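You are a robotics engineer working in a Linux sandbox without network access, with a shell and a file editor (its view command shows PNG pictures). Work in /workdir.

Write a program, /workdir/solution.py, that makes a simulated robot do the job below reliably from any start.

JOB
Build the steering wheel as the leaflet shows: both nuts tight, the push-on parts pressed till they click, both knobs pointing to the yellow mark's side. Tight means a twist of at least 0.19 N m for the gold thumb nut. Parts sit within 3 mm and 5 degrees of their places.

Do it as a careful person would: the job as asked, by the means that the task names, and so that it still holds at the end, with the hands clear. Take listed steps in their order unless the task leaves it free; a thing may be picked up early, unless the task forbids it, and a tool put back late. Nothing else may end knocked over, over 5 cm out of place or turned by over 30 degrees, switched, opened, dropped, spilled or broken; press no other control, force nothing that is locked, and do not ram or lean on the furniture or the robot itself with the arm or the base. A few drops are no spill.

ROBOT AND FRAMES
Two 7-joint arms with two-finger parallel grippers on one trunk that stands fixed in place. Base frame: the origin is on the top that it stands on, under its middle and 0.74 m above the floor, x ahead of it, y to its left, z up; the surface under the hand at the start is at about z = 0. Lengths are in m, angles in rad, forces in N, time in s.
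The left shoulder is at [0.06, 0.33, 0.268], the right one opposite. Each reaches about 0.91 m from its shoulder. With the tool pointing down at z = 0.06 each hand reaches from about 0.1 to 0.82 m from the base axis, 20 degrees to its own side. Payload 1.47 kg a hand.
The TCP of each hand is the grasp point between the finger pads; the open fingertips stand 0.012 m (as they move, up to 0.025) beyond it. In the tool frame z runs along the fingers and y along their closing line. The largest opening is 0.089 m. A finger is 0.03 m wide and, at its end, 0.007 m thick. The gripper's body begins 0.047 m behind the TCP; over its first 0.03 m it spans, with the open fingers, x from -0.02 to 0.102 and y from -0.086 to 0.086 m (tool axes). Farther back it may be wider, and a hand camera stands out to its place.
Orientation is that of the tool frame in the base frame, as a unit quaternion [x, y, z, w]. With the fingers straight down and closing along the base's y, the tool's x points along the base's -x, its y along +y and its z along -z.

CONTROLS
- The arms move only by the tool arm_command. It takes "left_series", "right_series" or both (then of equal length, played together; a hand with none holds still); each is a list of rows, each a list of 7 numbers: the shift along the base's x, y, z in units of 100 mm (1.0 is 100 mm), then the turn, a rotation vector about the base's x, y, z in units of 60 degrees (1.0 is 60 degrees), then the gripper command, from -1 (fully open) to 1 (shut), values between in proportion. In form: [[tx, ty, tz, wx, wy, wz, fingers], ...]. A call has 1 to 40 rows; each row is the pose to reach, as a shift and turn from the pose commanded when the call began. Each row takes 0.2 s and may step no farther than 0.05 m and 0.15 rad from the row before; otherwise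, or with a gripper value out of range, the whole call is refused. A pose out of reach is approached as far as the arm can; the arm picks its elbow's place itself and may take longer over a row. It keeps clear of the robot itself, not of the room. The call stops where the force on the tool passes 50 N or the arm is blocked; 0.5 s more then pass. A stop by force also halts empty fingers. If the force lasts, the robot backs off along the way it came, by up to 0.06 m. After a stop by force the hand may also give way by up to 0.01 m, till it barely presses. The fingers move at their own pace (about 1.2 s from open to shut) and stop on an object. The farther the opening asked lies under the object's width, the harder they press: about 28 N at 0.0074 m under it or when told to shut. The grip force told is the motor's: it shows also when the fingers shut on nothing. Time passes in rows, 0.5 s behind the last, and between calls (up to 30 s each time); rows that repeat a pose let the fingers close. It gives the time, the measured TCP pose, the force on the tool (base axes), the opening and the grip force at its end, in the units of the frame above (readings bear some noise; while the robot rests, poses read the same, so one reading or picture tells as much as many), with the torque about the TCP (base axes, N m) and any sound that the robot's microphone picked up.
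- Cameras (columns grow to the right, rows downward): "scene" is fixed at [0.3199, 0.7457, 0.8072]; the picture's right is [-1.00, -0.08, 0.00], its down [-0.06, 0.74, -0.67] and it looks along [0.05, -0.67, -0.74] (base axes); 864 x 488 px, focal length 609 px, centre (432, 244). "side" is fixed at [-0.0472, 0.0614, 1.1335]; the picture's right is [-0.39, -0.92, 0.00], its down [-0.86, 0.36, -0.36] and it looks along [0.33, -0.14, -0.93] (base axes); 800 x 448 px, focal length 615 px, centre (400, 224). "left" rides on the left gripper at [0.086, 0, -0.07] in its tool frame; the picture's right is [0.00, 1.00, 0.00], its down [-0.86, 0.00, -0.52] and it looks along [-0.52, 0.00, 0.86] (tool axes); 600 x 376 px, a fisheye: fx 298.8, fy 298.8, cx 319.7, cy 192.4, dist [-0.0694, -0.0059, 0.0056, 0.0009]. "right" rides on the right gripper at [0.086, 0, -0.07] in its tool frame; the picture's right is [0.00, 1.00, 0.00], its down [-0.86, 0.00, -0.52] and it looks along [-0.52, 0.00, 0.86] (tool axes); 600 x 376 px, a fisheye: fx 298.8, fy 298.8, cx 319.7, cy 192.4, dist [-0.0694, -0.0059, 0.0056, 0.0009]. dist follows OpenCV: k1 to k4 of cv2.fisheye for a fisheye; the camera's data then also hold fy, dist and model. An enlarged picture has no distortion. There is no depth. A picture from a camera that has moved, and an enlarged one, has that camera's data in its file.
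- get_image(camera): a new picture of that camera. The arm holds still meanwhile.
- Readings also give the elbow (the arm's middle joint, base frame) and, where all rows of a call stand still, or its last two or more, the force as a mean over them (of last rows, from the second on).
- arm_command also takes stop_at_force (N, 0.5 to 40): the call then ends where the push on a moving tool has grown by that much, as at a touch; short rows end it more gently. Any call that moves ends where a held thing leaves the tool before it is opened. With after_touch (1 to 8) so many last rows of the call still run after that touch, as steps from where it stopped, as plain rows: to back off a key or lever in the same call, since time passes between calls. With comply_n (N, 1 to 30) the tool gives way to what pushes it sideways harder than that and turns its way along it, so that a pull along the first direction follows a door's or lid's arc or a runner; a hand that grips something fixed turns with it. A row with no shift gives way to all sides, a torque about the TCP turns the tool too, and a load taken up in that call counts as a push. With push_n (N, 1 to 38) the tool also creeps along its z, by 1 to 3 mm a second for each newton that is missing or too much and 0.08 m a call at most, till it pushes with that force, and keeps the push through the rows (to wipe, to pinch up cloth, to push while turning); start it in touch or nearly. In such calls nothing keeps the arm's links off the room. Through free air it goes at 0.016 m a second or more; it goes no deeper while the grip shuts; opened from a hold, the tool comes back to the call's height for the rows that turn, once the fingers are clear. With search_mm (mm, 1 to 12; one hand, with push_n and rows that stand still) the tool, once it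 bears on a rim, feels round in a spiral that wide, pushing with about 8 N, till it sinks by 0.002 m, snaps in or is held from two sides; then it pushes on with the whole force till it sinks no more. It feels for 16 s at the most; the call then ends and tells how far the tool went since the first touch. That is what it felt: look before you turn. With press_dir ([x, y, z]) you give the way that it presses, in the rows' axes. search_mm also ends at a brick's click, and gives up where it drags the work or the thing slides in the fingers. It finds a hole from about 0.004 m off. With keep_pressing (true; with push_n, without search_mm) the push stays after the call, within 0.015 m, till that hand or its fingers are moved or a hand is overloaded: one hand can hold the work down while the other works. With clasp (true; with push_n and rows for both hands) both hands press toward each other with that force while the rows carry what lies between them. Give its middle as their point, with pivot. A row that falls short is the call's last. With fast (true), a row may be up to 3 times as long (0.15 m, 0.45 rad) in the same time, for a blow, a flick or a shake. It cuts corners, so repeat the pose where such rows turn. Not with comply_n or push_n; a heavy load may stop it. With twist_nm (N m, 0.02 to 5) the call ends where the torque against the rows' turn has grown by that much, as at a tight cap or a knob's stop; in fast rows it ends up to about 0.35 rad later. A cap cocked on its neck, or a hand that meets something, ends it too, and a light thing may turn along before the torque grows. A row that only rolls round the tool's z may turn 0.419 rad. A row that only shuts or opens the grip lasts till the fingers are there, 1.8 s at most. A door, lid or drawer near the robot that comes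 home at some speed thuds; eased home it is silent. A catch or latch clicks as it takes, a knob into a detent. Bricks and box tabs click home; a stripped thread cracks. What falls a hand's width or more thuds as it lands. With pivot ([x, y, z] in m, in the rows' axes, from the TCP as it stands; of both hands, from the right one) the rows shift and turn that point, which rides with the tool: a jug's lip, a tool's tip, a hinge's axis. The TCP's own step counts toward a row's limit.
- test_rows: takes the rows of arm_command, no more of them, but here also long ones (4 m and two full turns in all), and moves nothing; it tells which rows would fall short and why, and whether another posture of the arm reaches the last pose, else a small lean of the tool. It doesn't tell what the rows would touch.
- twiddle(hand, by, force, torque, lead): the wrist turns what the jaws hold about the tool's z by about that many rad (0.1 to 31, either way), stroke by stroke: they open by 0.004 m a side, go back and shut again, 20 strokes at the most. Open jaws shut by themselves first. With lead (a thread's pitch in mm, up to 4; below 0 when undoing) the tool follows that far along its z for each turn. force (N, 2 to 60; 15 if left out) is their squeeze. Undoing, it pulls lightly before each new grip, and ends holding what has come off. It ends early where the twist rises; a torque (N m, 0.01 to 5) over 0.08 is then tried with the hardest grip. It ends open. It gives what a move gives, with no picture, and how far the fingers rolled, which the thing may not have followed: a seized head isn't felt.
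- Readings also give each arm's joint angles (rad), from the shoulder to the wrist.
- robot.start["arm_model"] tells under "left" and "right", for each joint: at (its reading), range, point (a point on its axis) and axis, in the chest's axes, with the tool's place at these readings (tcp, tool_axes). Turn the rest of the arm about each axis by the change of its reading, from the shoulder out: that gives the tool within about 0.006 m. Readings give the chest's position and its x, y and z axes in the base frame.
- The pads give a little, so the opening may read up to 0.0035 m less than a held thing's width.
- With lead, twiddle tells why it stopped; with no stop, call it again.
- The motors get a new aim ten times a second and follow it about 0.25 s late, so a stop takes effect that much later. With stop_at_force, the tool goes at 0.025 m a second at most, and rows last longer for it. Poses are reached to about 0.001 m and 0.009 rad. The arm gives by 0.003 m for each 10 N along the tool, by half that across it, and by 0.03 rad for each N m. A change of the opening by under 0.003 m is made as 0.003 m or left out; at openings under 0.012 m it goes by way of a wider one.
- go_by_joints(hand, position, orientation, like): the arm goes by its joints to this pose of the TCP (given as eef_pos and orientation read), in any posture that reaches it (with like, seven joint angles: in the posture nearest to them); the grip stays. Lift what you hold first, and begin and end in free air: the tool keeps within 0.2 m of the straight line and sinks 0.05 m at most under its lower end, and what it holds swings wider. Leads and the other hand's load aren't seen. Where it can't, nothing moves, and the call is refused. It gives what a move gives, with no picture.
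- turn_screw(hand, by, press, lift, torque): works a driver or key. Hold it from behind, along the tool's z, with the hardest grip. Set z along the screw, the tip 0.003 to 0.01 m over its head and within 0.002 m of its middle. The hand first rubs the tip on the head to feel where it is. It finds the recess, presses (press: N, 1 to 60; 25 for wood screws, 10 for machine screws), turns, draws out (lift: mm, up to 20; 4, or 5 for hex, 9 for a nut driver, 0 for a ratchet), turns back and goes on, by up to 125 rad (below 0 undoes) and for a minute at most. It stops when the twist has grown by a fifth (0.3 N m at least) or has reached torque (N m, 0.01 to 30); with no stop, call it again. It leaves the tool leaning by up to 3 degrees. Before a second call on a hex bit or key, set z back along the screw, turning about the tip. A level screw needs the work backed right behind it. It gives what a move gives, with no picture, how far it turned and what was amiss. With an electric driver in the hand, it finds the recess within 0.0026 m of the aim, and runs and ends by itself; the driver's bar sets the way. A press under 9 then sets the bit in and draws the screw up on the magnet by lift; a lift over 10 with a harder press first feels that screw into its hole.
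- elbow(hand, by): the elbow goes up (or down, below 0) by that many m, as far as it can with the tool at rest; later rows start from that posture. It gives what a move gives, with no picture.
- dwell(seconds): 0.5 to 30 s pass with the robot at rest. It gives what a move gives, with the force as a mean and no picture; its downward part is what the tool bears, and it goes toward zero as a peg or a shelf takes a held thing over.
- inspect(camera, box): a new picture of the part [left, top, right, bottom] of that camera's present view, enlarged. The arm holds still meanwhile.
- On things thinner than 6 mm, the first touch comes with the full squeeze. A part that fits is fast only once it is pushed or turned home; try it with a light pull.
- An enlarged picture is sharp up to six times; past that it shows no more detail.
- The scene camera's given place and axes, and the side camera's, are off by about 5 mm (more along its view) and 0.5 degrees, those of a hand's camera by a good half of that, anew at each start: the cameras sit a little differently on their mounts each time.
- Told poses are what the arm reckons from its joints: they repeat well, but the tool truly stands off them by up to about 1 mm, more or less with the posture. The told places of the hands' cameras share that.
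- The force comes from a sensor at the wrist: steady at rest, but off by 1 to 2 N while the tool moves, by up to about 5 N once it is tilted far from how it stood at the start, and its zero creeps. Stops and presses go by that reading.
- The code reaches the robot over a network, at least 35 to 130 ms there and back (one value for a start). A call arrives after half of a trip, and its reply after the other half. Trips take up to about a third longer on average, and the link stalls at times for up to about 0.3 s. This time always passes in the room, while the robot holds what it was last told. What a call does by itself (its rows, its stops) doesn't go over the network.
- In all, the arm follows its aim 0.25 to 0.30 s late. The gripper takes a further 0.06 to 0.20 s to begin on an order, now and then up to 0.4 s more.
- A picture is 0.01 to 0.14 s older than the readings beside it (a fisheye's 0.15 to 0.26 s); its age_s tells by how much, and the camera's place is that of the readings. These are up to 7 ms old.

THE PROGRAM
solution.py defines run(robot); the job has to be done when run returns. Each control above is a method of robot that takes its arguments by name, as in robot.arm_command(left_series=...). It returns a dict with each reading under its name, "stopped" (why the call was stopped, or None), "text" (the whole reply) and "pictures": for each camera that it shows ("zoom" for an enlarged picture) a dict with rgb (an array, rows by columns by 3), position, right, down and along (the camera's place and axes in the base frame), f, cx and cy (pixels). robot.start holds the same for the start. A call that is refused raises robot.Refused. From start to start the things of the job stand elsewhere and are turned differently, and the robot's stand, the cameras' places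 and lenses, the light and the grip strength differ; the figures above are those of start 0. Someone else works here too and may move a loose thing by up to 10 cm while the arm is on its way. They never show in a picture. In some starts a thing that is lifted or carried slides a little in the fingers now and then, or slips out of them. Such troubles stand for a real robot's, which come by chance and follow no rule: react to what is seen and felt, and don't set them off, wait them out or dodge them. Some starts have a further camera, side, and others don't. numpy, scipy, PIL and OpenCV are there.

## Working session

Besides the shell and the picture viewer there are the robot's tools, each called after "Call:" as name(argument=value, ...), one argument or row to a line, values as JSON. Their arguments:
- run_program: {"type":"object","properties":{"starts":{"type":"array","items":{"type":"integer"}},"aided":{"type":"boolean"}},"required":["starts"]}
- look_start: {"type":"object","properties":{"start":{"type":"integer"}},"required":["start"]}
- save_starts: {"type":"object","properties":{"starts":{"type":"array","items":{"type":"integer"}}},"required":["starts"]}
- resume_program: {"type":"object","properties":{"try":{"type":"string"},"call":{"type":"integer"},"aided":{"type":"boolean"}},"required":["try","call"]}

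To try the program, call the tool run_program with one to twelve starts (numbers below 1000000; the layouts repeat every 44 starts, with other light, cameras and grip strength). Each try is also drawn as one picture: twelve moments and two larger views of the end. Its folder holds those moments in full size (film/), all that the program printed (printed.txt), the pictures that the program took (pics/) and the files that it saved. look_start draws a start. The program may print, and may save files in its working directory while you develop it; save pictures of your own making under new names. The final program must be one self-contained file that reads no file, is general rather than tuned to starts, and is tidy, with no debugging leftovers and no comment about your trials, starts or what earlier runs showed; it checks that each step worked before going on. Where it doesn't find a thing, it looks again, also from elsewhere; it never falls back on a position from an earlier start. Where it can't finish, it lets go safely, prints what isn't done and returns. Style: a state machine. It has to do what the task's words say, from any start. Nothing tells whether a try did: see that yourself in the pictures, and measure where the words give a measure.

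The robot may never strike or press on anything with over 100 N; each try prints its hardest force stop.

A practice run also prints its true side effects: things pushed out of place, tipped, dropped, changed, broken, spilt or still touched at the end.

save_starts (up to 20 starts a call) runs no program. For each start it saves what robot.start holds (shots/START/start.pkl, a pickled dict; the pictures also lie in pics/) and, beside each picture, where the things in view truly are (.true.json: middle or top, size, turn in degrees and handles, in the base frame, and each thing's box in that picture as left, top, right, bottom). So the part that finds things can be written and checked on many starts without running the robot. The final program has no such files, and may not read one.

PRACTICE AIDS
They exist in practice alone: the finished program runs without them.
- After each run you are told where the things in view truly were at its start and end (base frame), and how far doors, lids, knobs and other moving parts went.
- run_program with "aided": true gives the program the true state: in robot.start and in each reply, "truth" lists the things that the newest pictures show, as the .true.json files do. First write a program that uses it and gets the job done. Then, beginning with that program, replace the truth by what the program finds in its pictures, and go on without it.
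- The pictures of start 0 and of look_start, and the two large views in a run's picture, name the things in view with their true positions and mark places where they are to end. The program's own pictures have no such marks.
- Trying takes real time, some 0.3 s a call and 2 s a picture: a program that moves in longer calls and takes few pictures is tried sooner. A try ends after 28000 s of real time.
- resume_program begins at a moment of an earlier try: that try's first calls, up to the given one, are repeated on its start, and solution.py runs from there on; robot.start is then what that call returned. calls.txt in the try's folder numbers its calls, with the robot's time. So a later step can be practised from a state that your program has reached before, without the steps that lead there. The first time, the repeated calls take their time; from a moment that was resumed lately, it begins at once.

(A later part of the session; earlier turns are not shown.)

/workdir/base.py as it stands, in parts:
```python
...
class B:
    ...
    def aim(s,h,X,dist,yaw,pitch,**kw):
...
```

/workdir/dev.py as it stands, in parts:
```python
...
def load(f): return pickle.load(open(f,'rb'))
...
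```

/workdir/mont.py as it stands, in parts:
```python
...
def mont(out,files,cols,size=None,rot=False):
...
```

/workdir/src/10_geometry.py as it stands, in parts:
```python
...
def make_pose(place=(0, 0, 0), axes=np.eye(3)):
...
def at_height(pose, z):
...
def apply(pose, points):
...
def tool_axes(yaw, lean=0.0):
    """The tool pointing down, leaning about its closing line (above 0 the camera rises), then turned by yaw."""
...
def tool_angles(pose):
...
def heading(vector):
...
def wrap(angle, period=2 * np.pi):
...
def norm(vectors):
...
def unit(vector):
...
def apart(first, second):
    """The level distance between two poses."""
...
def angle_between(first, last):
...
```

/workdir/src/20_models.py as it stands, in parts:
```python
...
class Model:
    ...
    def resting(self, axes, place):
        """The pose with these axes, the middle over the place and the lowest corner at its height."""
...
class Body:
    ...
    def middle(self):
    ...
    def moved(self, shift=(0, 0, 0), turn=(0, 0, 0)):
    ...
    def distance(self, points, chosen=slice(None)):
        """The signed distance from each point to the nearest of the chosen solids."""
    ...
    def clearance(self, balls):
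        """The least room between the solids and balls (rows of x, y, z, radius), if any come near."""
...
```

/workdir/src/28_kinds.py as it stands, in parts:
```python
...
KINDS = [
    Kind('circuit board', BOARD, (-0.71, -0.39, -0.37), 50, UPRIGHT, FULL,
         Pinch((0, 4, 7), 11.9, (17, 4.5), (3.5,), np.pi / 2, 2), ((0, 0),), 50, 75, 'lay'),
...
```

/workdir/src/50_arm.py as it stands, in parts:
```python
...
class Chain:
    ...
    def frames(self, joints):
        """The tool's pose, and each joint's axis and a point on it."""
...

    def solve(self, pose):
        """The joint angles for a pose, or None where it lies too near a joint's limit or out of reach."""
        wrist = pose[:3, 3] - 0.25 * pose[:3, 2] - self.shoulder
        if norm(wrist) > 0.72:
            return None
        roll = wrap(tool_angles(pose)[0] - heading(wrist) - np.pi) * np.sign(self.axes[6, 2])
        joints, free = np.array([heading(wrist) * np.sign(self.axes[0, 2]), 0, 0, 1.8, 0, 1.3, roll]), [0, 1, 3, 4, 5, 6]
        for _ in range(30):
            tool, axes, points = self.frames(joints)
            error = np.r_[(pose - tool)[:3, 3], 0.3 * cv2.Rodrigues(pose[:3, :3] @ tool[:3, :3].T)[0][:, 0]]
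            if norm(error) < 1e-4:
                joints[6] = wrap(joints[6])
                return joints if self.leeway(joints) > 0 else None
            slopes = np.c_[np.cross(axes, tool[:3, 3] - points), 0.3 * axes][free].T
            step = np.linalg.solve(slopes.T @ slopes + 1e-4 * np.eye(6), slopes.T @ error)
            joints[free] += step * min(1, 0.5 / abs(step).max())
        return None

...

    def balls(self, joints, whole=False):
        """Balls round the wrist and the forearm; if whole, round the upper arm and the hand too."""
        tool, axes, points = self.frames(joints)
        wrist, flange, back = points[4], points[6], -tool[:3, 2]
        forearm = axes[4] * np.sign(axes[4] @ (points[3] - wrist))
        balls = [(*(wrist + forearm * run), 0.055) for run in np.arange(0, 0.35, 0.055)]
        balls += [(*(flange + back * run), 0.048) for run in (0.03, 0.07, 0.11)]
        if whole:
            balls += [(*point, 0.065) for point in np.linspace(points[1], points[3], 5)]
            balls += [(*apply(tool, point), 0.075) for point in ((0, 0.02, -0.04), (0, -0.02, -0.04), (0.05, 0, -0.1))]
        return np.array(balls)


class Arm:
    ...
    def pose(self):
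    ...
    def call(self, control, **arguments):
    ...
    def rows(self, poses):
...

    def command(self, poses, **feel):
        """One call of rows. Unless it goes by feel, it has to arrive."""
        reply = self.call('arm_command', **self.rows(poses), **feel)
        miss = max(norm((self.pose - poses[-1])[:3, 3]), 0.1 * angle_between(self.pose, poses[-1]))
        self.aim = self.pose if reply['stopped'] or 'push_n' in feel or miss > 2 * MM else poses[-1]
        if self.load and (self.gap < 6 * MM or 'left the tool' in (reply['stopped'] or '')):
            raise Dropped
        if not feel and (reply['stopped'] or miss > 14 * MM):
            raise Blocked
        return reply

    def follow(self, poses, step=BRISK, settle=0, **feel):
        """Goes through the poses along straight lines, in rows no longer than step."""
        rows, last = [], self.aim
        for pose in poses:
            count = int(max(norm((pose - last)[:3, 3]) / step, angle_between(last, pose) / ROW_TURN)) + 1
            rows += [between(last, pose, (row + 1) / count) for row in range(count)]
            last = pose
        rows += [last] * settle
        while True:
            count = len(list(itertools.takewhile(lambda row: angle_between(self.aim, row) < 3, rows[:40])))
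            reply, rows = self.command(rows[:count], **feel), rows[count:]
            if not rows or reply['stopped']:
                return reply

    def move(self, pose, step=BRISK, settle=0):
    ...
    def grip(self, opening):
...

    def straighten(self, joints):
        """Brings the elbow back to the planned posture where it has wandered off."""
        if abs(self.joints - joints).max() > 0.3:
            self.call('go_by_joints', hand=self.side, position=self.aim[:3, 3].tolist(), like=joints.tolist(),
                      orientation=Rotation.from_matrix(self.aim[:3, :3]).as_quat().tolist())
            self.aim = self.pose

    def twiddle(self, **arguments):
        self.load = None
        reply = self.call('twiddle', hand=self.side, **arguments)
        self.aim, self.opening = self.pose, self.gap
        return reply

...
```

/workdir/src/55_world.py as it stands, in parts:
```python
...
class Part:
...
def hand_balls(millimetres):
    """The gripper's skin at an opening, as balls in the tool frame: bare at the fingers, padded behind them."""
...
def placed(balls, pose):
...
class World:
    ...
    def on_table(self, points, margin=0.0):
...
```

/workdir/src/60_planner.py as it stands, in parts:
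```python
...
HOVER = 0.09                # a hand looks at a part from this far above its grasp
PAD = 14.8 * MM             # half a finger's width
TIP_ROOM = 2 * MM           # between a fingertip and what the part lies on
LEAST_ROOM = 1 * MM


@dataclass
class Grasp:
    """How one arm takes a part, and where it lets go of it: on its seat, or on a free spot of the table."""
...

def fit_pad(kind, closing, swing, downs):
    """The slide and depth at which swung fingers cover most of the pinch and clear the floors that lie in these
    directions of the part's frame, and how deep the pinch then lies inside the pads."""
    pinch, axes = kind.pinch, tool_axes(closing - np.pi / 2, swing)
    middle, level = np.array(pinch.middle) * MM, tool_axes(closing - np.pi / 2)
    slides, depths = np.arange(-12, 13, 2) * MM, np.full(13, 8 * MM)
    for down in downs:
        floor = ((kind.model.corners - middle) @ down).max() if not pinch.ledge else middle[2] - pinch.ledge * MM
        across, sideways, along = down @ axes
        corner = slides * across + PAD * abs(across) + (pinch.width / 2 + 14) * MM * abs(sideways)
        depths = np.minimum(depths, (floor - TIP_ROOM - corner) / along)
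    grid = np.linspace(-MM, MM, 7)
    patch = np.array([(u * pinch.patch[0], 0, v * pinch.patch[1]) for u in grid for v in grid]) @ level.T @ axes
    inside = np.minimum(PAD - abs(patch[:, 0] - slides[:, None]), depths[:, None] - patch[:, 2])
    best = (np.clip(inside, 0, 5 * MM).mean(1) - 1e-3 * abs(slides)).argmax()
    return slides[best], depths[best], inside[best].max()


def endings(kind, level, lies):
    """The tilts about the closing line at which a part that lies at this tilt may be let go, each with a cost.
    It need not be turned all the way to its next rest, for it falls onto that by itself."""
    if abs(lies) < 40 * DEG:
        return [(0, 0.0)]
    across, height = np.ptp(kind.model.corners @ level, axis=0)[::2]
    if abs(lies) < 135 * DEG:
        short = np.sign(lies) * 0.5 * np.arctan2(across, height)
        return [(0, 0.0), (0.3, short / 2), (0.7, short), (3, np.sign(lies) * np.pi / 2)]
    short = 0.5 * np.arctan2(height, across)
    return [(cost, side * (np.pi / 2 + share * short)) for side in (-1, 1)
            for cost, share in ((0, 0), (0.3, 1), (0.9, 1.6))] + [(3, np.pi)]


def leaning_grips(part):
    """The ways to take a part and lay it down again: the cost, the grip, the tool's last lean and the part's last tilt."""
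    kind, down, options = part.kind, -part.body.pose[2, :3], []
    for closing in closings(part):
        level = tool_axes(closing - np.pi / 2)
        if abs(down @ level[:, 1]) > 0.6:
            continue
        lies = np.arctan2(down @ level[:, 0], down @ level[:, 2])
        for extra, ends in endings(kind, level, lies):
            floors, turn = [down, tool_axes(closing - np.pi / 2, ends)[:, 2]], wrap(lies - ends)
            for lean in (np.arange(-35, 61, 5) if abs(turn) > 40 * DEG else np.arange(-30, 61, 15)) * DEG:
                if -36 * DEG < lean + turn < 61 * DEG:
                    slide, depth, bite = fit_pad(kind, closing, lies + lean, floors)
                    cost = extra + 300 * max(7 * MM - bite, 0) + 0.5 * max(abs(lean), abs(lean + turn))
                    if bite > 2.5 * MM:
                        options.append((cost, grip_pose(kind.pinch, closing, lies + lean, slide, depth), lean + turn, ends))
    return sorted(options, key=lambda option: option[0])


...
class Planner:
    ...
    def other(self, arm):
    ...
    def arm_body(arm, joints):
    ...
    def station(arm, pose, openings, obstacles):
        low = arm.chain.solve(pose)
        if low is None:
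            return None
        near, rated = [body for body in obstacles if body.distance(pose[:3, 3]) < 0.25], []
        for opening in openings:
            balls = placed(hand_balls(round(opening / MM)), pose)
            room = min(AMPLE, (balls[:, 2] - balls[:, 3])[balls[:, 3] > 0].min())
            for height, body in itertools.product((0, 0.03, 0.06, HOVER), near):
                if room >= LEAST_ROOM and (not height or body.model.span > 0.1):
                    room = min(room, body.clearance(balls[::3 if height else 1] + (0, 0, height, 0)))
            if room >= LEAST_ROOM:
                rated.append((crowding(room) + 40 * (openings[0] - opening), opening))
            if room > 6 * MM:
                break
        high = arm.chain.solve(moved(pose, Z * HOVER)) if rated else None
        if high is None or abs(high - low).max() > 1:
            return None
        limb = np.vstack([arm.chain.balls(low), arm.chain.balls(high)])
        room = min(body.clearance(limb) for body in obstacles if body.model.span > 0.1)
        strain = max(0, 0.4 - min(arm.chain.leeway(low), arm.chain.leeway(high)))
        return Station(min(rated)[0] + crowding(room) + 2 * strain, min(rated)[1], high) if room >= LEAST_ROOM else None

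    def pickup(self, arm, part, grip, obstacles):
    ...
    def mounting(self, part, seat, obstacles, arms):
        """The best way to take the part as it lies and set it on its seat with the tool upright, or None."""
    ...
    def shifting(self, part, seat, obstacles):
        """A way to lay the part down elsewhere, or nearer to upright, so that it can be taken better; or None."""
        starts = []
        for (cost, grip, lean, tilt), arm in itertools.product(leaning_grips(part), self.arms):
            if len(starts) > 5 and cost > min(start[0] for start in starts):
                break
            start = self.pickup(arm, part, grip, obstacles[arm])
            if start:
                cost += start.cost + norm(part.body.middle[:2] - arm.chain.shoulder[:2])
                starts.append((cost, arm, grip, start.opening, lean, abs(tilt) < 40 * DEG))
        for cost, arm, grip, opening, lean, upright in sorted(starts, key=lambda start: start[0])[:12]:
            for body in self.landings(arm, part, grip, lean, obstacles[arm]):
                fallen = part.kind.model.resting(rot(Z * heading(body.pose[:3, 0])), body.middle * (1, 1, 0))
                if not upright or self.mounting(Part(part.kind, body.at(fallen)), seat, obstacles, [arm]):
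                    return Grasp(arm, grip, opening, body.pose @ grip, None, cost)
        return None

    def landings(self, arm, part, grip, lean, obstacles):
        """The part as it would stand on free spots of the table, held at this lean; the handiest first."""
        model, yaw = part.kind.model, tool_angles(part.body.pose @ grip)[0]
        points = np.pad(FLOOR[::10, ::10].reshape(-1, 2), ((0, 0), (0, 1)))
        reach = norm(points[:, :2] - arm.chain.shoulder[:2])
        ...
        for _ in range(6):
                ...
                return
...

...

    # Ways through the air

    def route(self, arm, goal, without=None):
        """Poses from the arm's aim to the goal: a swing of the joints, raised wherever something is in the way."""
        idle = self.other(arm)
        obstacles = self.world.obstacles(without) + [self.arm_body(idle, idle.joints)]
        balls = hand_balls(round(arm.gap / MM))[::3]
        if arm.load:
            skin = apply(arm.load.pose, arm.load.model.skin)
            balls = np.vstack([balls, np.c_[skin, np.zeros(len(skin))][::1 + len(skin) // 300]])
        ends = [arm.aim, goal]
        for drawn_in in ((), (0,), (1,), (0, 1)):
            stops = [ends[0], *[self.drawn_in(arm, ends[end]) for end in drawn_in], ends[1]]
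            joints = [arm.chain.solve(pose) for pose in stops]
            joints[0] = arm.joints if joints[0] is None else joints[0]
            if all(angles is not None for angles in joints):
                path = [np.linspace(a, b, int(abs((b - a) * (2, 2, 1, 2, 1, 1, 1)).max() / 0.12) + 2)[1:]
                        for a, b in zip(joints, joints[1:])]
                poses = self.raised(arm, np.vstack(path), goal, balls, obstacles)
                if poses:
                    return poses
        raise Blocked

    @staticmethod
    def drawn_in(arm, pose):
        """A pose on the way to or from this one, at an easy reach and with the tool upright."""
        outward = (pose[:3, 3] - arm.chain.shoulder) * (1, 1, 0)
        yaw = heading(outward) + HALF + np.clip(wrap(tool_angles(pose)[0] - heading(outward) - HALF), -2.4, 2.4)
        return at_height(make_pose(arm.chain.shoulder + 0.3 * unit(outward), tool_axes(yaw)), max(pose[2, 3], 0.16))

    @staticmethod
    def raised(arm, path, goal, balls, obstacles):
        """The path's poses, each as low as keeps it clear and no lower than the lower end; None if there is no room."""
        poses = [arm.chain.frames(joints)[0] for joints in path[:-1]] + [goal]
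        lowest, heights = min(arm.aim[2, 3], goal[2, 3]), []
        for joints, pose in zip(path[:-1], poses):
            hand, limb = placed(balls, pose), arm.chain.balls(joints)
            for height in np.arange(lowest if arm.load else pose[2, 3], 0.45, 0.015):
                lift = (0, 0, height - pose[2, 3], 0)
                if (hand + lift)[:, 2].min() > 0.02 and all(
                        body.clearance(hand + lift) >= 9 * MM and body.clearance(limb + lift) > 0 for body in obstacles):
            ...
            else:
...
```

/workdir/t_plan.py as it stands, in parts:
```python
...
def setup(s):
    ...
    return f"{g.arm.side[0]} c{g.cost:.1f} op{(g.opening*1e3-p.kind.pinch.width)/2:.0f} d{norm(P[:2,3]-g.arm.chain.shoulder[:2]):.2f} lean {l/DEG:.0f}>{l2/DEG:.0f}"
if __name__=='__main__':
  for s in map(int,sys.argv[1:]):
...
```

```bash
cd /workdir && python3 - <<'E'
p='src/50_arm.py'; s=open(p).read()
a=s.index("    def solve(self, pose):"); b=s.index("    def balls(self")
s=s[:a]+'''    def solve(self, pose, seed=None):
        """The joint angles for a pose, near the seed if there is one; None where they don't keep within the limits."""
        wrist = pose[:3, 3] - 0.25 * pose[:3, 2] - self.shoulder
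        if norm(wrist) > 0.75:
            return None
        roll = wrap(tool_angles(pose)[0] - heading(wrist) - np.pi) * np.sign(self.axes[6, 2])
        joints = np.array([heading(wrist) * np.sign(self.axes[0, 2]), 0, 0, 2, 0, 1.2, roll] if seed is None else seed)
        free = [0, 1, 3, 4, 5, 6]
        for _ in range(25):
            tool, axes, points = self.frames(joints)
            error = np.concatenate([(pose - tool)[:3, 3], 0.3 * cv2.Rodrigues(pose[:3, :3] @ tool[:3, :3].T)[0][:, 0]])
            if norm(error) < 1e-4:
                joints[6] = wrap(joints[6])
                return joints if self.leeway(joints) > 0 else None
            slopes = np.hstack([np.cross(axes, tool[:3, 3] - points), 0.3 * axes])[free].T
            step = np.linalg.solve(slopes.T @ slopes + 1e-4 * np.eye(6), slopes.T @ error)
            joints[free] += step * min(1, 0.6 / abs(step).max())
        return None

    def leeway(self, joints):
        """How far the joints are from their limits and from the stretched arm, less a margin."""
        room = np.minimum(joints - self.limits[:, 0], self.limits[:, 1] - joints) - (0.2, 0.1, 0, 0.02, 0.2, 0.1, 0.1)
        return min(room.min(), joints[3] - 0.72)

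'''+s[b:]
a=s.index("    def straighten("); b=s.index("    def twiddle(")
s=s[:a]+'''    def swing(self, pose, joints):
        """Goes to the pose by the joints, ending in this posture."""
        reply = self.call('go_by_joints', hand=self.side, position=pose[:3, 3].tolist(), like=joints.tolist(),
                          orientation=Rotation.from_matrix(pose[:3, :3]).as_quat().tolist())
        self.conclude(reply, pose)

'''+s[b:]
a=s.index("    def command("); b=s.index("    def follow(")
s=s[:a]+'''    def conclude(self, reply, goal, by_feel=False):
        """Takes stock after a move. Unless it went by feel, it has to have arrived."""
        miss = max(norm((self.pose - goal)[:3, 3]), 0.1 * angle_between(self.pose, goal))
        self.aim = self.pose if reply['stopped'] or miss > 2 * MM else goal
        if self.load and (self.gap < 6 * MM or 'left the tool' in (reply['stopped'] or '')):
            raise Dropped
        if not by_feel and (reply['stopped'] or miss > 14 * MM):
            raise Blocked

    def command(self, poses, **feel):
        reply = self.call('arm_command', **self.rows(poses), **feel)
        self.conclude(reply, self.pose if 'push_n' in feel else poses[-1], bool(feel))
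        return reply

'''+s[b:]
open(p,'w').write(s)

p='src/60_planner.py'; s=open(p).read()
s=s.replace('''def fit_pad(kind, closing, swing, downs):
    """The slide and depth at which swung fingers cover most of the pinch and clear the floors that lie in these
    directions of the part's frame, and how deep the pinch then lies inside the pads."""''','''def fit_pad(kind, closing, swing, floors):
    """The slide and depth at which swung fingers cover most of the pinch, and how deep it then lies inside the pads.
    A floor is a direction in the part's frame in which the table will lie, with the room to leave above it."""''')
s=s.replace('''    for down in downs:
        floor = ((kind.model.corners - middle) @ down).max() if not pinch.ledge else middle[2] - pinch.ledge * MM
''','''    for down, room in floors:
        floor = middle[2] - (pinch.ledge + 2) * MM if pinch.ledge else ((kind.model.corners - middle) @ down).max() - room
''').replace("(floor - TIP_ROOM - corner)","(floor - corner)").replace("TIP_ROOM = 2 * MM           # between a fingertip and what the part lies on\n","")
s=s.replace("floors, turn = [down, tool_axes(closing - np.pi / 2, ends)[:, 2]], wrap(lies - ends)","floors = [(down, 2 * MM), (tool_axes(closing - np.pi / 2, ends)[:, 2], -1 * MM)]\n            turn = wrap(lies - ends)")
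s=s.replace("(3, np.sign(lies) * np.pi / 2)]","(IDLE_COST, np.sign(lies) * np.pi / 2)]").replace("+ [(3, np.pi)]","+ [(IDLE_COST, np.pi)]")
s=s.replace("LEAST_ROOM = 1 * MM\n","LEAST_ROOM = 1 * MM\nIDLE_COST = 4               # of moving a tipped part without turning it\n")
s=s.replace("high = arm.chain.solve(moved(pose, Z * HOVER)) if rated else None","high = arm.chain.solve(moved(pose, Z * HOVER), low) if rated else None")
s=s.replace("strain = max(0, 0.4 - min(arm.chain.leeway(low), arm.chain.leeway(high)))","strain = max(0, 0.4 - min(arm.chain.leeway(low), arm.chain.leeway(high)))\n        strain += max(0, max(abs(low[6]), abs(high[6])) - 2.4)")
a=s.index("        for cost, arm, grip, opening, lean, upright in"); b=s.index("    def landings(")
s=s[:a]+'''        for cost, arm, grip, opening, lean, tilt in sorted(starts, key=lambda start: start[0])[:12]:
            for body in self.landings(arm, part, grip, lean, obstacles[arm]):
                goal = body.pose @ grip
                axes = tool_axes(tool_angles(goal)[0], lean + wrap(tilt, np.pi / 2)) @ grip[:3, :3].T
                fallen = Part(part.kind, body.at(part.kind.model.resting(axes, body.middle * (1, 1, 0))))
                if self.workable(fallen, seat, obstacles, arm):
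                    return Grasp(arm, grip, opening, goal, None, cost)
        return None

    def workable(self, part, seat, obstacles, arm):
        """Whether the arm could mount the part as it lies or, if it is tipped, turn it."""
        if part.body.tilt < 40 * DEG:
            return self.mounting(part, seat, obstacles, [arm]) is not None
        starts = (self.pickup(arm, part, grip, obstacles[arm]) for cost, grip, _, _ in leaning_grips(part) if cost < IDLE_COST)
        return any(start and start.cost < 1.5 for start in starts)

'''+s[b:]
s=s.replace("start.opening, lean, abs(tilt) < 40 * DEG))","start.opening, lean, tilt))")
a=s.index("    # Ways through the air")
s=s[:a]+'''    # Ways through the air

    def in_transit(self, arm, part):
        """The hand and its load as balls in the tool frame, and all that they must keep clear of."""
        balls, idle = hand_balls(round(arm.gap / MM))[::3], self.other(arm)
        if arm.load:
            skin = apply(arm.load.pose, arm.load.model.skin)
            balls = np.vstack([balls, np.pad(skin[::1 + len(skin) // 300], ((0, 0), (0, 1)))])
        return balls, self.world.obstacles(part) + [self.arm_body(idle, idle.joints)]

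    @staticmethod
    def is_free(arm, joints, balls, obstacles, lift=0.0):
        tool = arm.chain.frames(joints)[0]
        hand, limb = placed(balls, tool) + (0, 0, lift, 0), arm.chain.balls(joints) + (0, 0, lift, 0)
        return hand[:, 2].min() > 0.02 and all(
            body.clearance(hand) > 8 * MM and (body.model.span < 0.1 or body.clearance(limb) > 0)
            for body in obstacles if body.model.span > 0.1 or norm(body.middle - tool[:3, 3]) < 0.3)

    @staticmethod
    def sweep(first, last):
        """The postures between two, close enough together to check the way by."""
        return np.linspace(first, last, int(abs((last - first) * (2, 2, 1, 2, 1, 1, 1)).max() / 0.1) + 3)[1:-1]

    @staticmethod
    def drawn_in(arm, pose):
        """A pose on the way to or from this one, at an easy reach and with the tool upright."""
        outward = (pose[:3, 3] - arm.chain.shoulder) * (1, 1, 0)
        yaw = heading(outward) + HALF + np.clip(wrap(tool_angles(pose)[0] - heading(outward) - HALF), -2.4, 2.4)
        return at_height(make_pose(arm.chain.shoulder + 0.3 * unit(outward), tool_axes(yaw)), max(pose[2, 3], 0.16))

    def route(self, arm, goal, part=None):
        """The stops, as poses with their postures, between which the arm can swing from over its place to over the goal."""
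        balls, obstacles = self.in_transit(arm, part)
        for detours, height in itertools.product(((), (0,), (1,), (0, 1)), (0, 0.14, 0.19, 0.26, 0.36)):
            ends = [at_height(pose, max(pose[2, 3], height)) for pose in (arm.aim, goal)]
            poses = [ends[0], *[self.drawn_in(arm, ends[end]) for end in detours], ends[1]]
            joints = [arm.joints if height <= arm.aim[2, 3] else arm.chain.solve(poses[0], arm.joints)]
            joints += [arm.chain.solve(pose) for pose in poses[1:]]
            if all(posture is not None for posture in joints) and all(
                    self.is_free(arm, posture, balls, obstacles)
                    for leg in zip(joints, joints[1:]) for posture in self.sweep(*leg)):
                return list(zip(poses, joints))
        raise Blocked

    def low_route(self, arm, goal, part):
        """Poses that carry a load to the goal no higher than is needed; None where it takes a swing of the joints."""
        balls, obstacles = self.in_transit(arm, part)
        ends = [arm.chain.solve(arm.aim, arm.joints), arm.chain.solve(goal)]
        if ends[0] is None or ends[1] is None or max(abs(ends[0][4]), abs(ends[1][4])) > 0.3:
            return None
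        poses, heights = [arm.aim], [0]
        for joints in self.sweep(*ends):
            poses.append(arm.chain.frames(joints)[0])
            levels = np.arange(min(arm.aim[2, 3], goal[2, 3]), 0.2, 0.012)
            heights.append(next((z for z in levels if self.is_free(arm, joints, balls, obstacles, z - poses[-1][2, 3])), None))
            if heights[-1] is None:
                return None
        poses, heights = poses + [goal], np.array(heights + [0])
        heights = np.max([heights, np.roll(heights, 1), np.roll(heights, -1)], 0)
        heights[[0, -1]] = np.maximum(heights[[0, -1]], (arm.aim[2, 3], goal[2, 3]))
        runs = np.cumsum([0] + [apart(*pair) + 0.03 * angle_between(*pair) for pair in zip(poses, poses[1:])])
        heights = (heights - 1.5 * abs(runs[:, None] - runs)).max(1)
        return [at_height(pose, height) for pose, height in zip(poses, heights)] + [goal]


'''
open(p,'w').write(s)
E
(python3 t_plan.py $(seq 0 16) > v/p1.txt & python3 t_plan.py $(seq 17 33) > v/p2.txt; wait); cat v/p1.txt v/p2.txt
```

```text
0 9s 
   shift light bar [ 0.48 -0.04  0.01] l c4.6 op8 d0.56 lean 0>0 0.6s 
   shift light bar [0.4  0.17 0.01] l c1.4 op8 d0.38 lean -35>48 0.4s 
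   shift orange knob [ 0.21 -0.48  0.01] r c0.5 op8 d0.22 lean -30>-30 2.0s 
   shift red cap [ 0.16 -0.38  0.01] l c1.2 op8 d0.71 lean 45>45 3.2s
1 6s 
   shift light bar [0.37 0.25 0.01] l c1.4 op8 d0.31 lean -35>48 0.2s 
   shift orange knob [ 0.17 -0.26  0.01] l c0.8 op8 d0.61 lean -15>-15 4.2s
2 2s 
   shift light bar [0.64 0.29 0.01] l c1.6 op8 d0.58 lean -35>48 0.2s
3 4s 
   shift light bar [0.65 0.24 0.01] l c1.9 op8 d0.59 lean 50>-33 0.2s 
   mount light bar l c3.1 op8 d0.55 lean -0>-0 0.1s 
   NONE green cap [ 0.07 -0.42  0.01] 1.8s
4 5s 
   shift light bar [0.27 0.15 0.01] r c1.6 op8 d0.53 lean -35>48 0.2s 
   shift thumb nut [ 0.14 -0.25  0.01] l c0.9 op8 d0.59 lean -30>-30 1.3s 
   mount orange knob r c3.2 op3 d0.62 lean -0>-0 0.7s 
   mount red cap l c3.1 op3 d0.53 lean -0>-0 1.6s
5 2s 
   shift light bar [0.57 0.47 0.01] l c1.6 op8 d0.53 lean -35>48 0.2s
6 2s 
   NONE light bar [0.59 0.29 0.01] 0.2s
7 6s 
   shift light bar [0.32 0.24 0.01] l c2.4 op8 d0.27 lean -15>61 0.6s 
   shift display [ 0.45 -0.    0.01] r c1.7 op3 d0.51 lean -15>-15 0.3s 
   shift orange knob [ 0.84 -0.19  0.01] r c1.1 op8 d0.79 lean 30>30 0.4s 
   shift purple knob [ 0.12 -0.05  0.01] r c0.6 op8 d0.29 lean -30>-30 2.3s 
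   shift hand grip [0.07 0.18 0.01] r c1.6 op5 d0.52 lean 30>30 0.2s
8 2s 
   shift light bar [0.73 0.3  0.01] l c1.5 op8 d0.66 lean 60>-30 0.2s 
   mount light bar l c3.1 op8 d0.53 lean -0>-0 0.1s
9 3s 
   shift light bar [0.14 0.17 0.01] r c4.5 op8 d0.51 lean -0>0 0.3s 
   shift light bar [0.13 0.2  0.01] r c2.1 op8 d0.53 lean 40>-36 0.5s 
   mount light bar r c4.4 op8 d0.53 lean -0>-0 0.2s 
   shift display [0.17 0.3  0.01] r c1.8 op5 d0.63 lean 45>45 0.6s
10 4s 
   shift light bar [0.31 0.15 0.01] l c4.6 op8 d0.31 lean -0>-0 0.2s 
   shift light bar [0.2  0.07 0.01] l c1.3 op8 d0.30 lean -35>48 0.2s 
   shift display [0.13 0.22 0.01] r c1.1 op8 d0.56 lean 45>45 0.2s 
   shift red cap [ 0.67 -0.27  0.01] r c1.2 op8 d0.61 lean 45>45 1.1s
11 2s 
   NONE light bar [0.69 0.42 0.01] 0.1s 
   NONE hand grip [0.5  0.09 0.01] 0.1s
12 3s 
   shift light bar [0.44 0.41 0.01] l c1.6 op8 d0.38 lean -35>48 0.3s
13 3s 
   shift light bar [0.22 0.5  0.01] l c4.8 op8 d0.23 lean -15>-15 0.4s 
   shift light bar [0.2  0.57 0.01] l c2.2 op8 d0.28 lean -15>61 0.2s 
   mount light bar l c3.1 op8 d0.28 lean -0>-0 0.1s
14 7s 
   shift light bar [0.59 0.34 0.01] l c1.6 op8 d0.53 lean -35>48 0.4s 
   shift green cap [ 0.07 -0.2   0.01] l c1.0 op8 d0.53 lean 45>45 4.1s 
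   shift blue cap [ 0.23 -0.41  0.01] r c1.0 op8 d0.19 lean -30>-30 0.9s
15 5s 
   shift light bar [0.64 0.44 0.01] l c4.6 op8 d0.59 lean 0>-0 0.3s 
   shift light bar [0.6  0.45 0.01] l c1.6 op8 d0.55 lean -35>48 0.2s 
   shift orange knob [ 0.31 -0.04  0.01] r c0.4 op8 d0.39 lean -0>-0 2.4s 
   shift hand grip [0.51 0.14 0.01] l c2.0 op3 d0.50 lean -30>-30 0.2s
16 3s 
   shift light bar [ 0.17 -0.02  0.01] l c1.4 op8 d0.38 lean -35>48 0.2s 
   shift blue cap [ 0.7  -0.33  0.01] r c1.3 op8 d0.64 lean 45>45 1.2s 
   shift hand grip [ 0.49 -0.2   0.01] r c0.7 op8 d0.44 lean 30>30 0.2s
17 7s 
   shift light bar [0.21 0.15 0.01] r c1.9 op8 d0.51 lean -15>61 0.4s 
   shift display [0.26 0.01 0.01] r c0.9 op8 d0.40 lean -30>-30 0.2s 
   shift yellow cap [ 0.12 -0.03  0.01] r c0.9 op8 d0.31 lean -15>-15 2.4s 
   shift blue cap [ 0.26 -0.39  0.01] r c0.9 op8 d0.21 lean -30>-30 1.7s
18 7s 
   shift light bar [0.24 0.04 0.01] l c4.3 op8 d0.34 lean -0>-0 0.4s 
   shift light bar [0.2  0.07 0.01] l c2.0 op8 d0.30 lean -15>61 0.6s 
   mount light bar l c3.2 op8 d0.32 lean -0>-0 0.3s 
   shift yellow cap [ 0.17 -0.29  0.01] l c1.1 op8 d0.63 lean 45>45 3.3s
19 5s 
   shift light bar [0.16 0.28 0.01] r c5.3 op8 d0.62 lean -30>-30 0.4s 
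   shift light bar [0.08 0.15 0.01] r c1.9 op8 d0.48 lean -20>56 0.3s 
   mount light bar r c3.2 op8 d0.41 lean -0>-0 0.2s 
   shift display [ 0.25 -0.02  0.01] l c1.5 op3 d0.41 lean -15>-15 0.3s 
   shift purple knob [0.69 0.16 0.01] l c0.9 op8 d0.65 lean -30>-30 1.4s
20 2s 
   shift light bar [0.51 0.32 0.01] l c1.5 op8 d0.46 lean -35>48 0.2s 
   mount hand grip l c3.2 op8 d0.64 lean -0>-0 0.1s
21 5s 
   shift light bar [0.21 0.19 0.01] r c6.7 op3 d0.54 lean -15>-15 0.2s 
   shift light bar [0.15 0.17 0.01] r c4.5 op8 d0.51 lean -0>0 1.2s 
   shift light bar [0.15 0.17 0.01] r c4.5 op8 d0.51 lean 0>0 1.3s 
   shift hand grip [0.18 0.31 0.01] r c0.8 op8 d0.65 lean -15>-15 0.2s
22 6s 
   shift light bar [0.37 0.17 0.01] l c4.3 op8 d0.35 lean -0>-0 0.4s 
   shift light bar [0.38 0.17 0.01] l c1.4 op8 d0.35 lean -35>48 0.2s 
   shift orange knob [ 0.27 -0.37  0.01] r c0.5 op8 d0.21 lean -30>-30 2.1s 
   NONE hand grip [ 0.51 -0.02  0.01] 0.1s
23 6s 
   shift light bar [0.5  0.12 0.01] l c4.5 op8 d0.49 lean -0>0 0.3s 
   shift light bar [0.45 0.17 0.01] l c1.9 op8 d0.42 lean -15>61 0.2s 
   shift red cap [ 0.12 -0.25  0.01] l c1.3 op8 d0.58 lean -30>-30 2.6s 
   shift green cap [ 0.26 -0.41  0.01] r c0.9 op8 d0.22 lean -30>-30 1.2s
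24 2s 
   shift light bar [0.23 0.44 0.01] r c1.6 op8 d0.77 lean 60>-30 0.3s
25 2s 
   shift light bar [0.31 0.33 0.01] r c2.0 op8 d0.70 lean -25>58 0.3s 
   NONE display [0.17 0.29 0.01] 0.2s 
   NONE hand grip [0.66 0.43 0.01] 0.1s
26 4s 
   shift light bar [0.33 0.2  0.01] l c1.4 op8 d0.31 lean -35>48 0.2s 
   mount light bar r c3.1 op8 d0.65 lean -0>-0 0.2s 
   shift purple knob [ 0.48 -0.05  0.01] l c0.6 op8 d0.56 lean -0>-0 2.3s
27 6s 
   shift light bar [0.17 0.02 0.01] l c1.8 op8 d0.33 lean -15>61 0.3s 
   shift display [ 0.1  -0.06  0.01] l c0.5 op8 d0.41 lean -15>-15 0.5s 
   shift green cap [ 0.17 -0.3   0.01] l c1.1 op8 d0.63 lean 45>45 3.3s
28 4s 
   shift light bar [0.32 0.29 0.01] l c1.4 op8 d0.27 lean -30>53 0.2s 
   shift thumb nut [ 0.15 -0.36  0.01] l c1.3 op8 d0.69 lean 60>60 1.4s 
   shift red cap [ 0.23 -0.44  0.01] r c0.9 op8 d0.20 lean -30>-30 0.8s
29 5s 
   shift light bar [ 0.17 -0.05  0.01] l c4.6 op8 d0.40 lean -0>0 0.5s 
   shift light bar [0.38 0.12 0.01] r c1.6 op8 d0.55 lean 60>-30 0.2s 
   shift red cap [ 0.15 -0.29  0.01] l c1.5 op8 d0.61 lean 60>60 2.5s
30 3s 
   shift light bar [0.38 0.35 0.01] l c1.4 op8 d0.33 lean -35>48 0.2s 
   shift orange knob [ 0.6  -0.31  0.01] r c0.8 op8 d0.54 lean -30>-30 1.0s
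31 4s 
   shift light bar [0.17 0.27 0.01] r c5.1 op8 d0.60 lean -15>-15 0.5s 
   shift light bar [0.18 0.2  0.01] r c3.4 op8 d0.54 lean 50>-26 0.3s 
   shift green cap [ 0.58 -0.26  0.01] r c1.0 op8 d0.53 lean -15>-15 0.9s
32 7s 
   shift light bar [0.3  0.27 0.01] l c1.3 op8 d0.26 lean -35>48 0.2s 
   mount light bar l c3.1 op8 d0.29 lean -0>-0 0.1s 
   shift orange knob [ 0.43 -0.24  0.01] r c0.4 op8 d0.39 lean -0>-0 1.8s 
   shift purple knob [0.59 0.15 0.01] l c0.8 op8 d0.56 lean -30>-30 1.3s 
   shift red cap [ 0.15 -0.26  0.01] l c1.1 op8 d0.59 lean 45>45 2.2s 
   shift hand grip [ 0.44 -0.01  0.01] r c1.8 op5 d0.52 lean 60>60 0.2s
33 3s 
   shift light bar [0.13 0.03 0.01] l c4.6 op8 d0.31 lean -15>-15 0.9s 
   shift light bar [0.35 0.32 0.01] r c1.8 op8 d0.71 lean -35>48 0.3s 
   mount light bar r c3.1 op8 d0.55 lean -0>-0 0.1s 
   shift purple knob [0.21 0.47 0.01] l c0.5 op8 d0.21 lean -30>-30 0.7s
```

```bash
cd /workdir && cat > t_draw.py <<'E'
from t_plan import *
def top(w,c,half=0.2,px=440,extra=(),text=''):
    xs=np.linspace(half,-half,px//2); G=np.stack(np.meshgrid(c[0]+xs,c[1]+xs,indexing='ij'),-1); im=np.full(G.shape[:2]+(3,),(150,170,110),np.uint8)
    im[~w.on_table(np.dstack([G,G[...,0]*0]))]=(90,90,90)
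    for z,col in((0.2,(250,220,220)),(0.1,(220,190,190)),(0.045,(160,120,120)),(0.001,(40,40,40))):
        P=np.dstack([G,G[...,0]*0+z])
        for b in w.obstacles():
            if b.distance(np.array([*c[:2],z]))<half*1.5: im[b.distance(P)<=0]=col if b.model.span>0.11 else (0,0,200)
    im=cv2.resize(im,(px,px),interpolation=cv2.INTER_NEAREST)
    for pts,col in extra:
        for p in pts: cv2.circle(im,(int((half-(p[1]-c[1]))/2/half*px),int((half-(p[0]-c[0]))/2/half*px)),1,col,-1)
    cv2.circle(im,(px//2,px//2),4,(0,255,255),-1); cv2.putText(im,text,(5,20),0,.6,(255,255,255),2); return im
def upto(s,name,near=None):
    w,arms,pl=setup(s)
    for p in w.parts:
        if p.kind.name==name: break
        p.seat=[x for x in p.kind.seats if x not in [q.seat for q in w.parts if q.kind is p.kind]][0]; p.body=None
    p=min([p for p in w.parts if p.kind.name==name],key=lambda p:norm(p.body.middle[:2]-near) if near else 0)
    return w,arms,pl,p
CASES=[(3,'green cap',None),(6,'light bar',None),(11,'light bar',None),(11,'hand grip',(.5,.09)),(22,'hand grip',(.51,-.02)),(25,'display',None),(25,'hand grip',(.66,.43)),(21,'light bar',None),(32,'hand grip',(.44,-.01)),(19,'light bar',None),(15,'orange knob',None),(28,'circuit board',None)]
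if __name__=='__main__':
    out=[]
    for s,n,near in CASES:
        w,arms,pl,p=upto(s,n,near); out.append(top(w,p.body.middle,text=f'{s} {n}'))
    mont('v/a.png',out,4)
E
python3 t_draw.py
```

```text
(no output)
```

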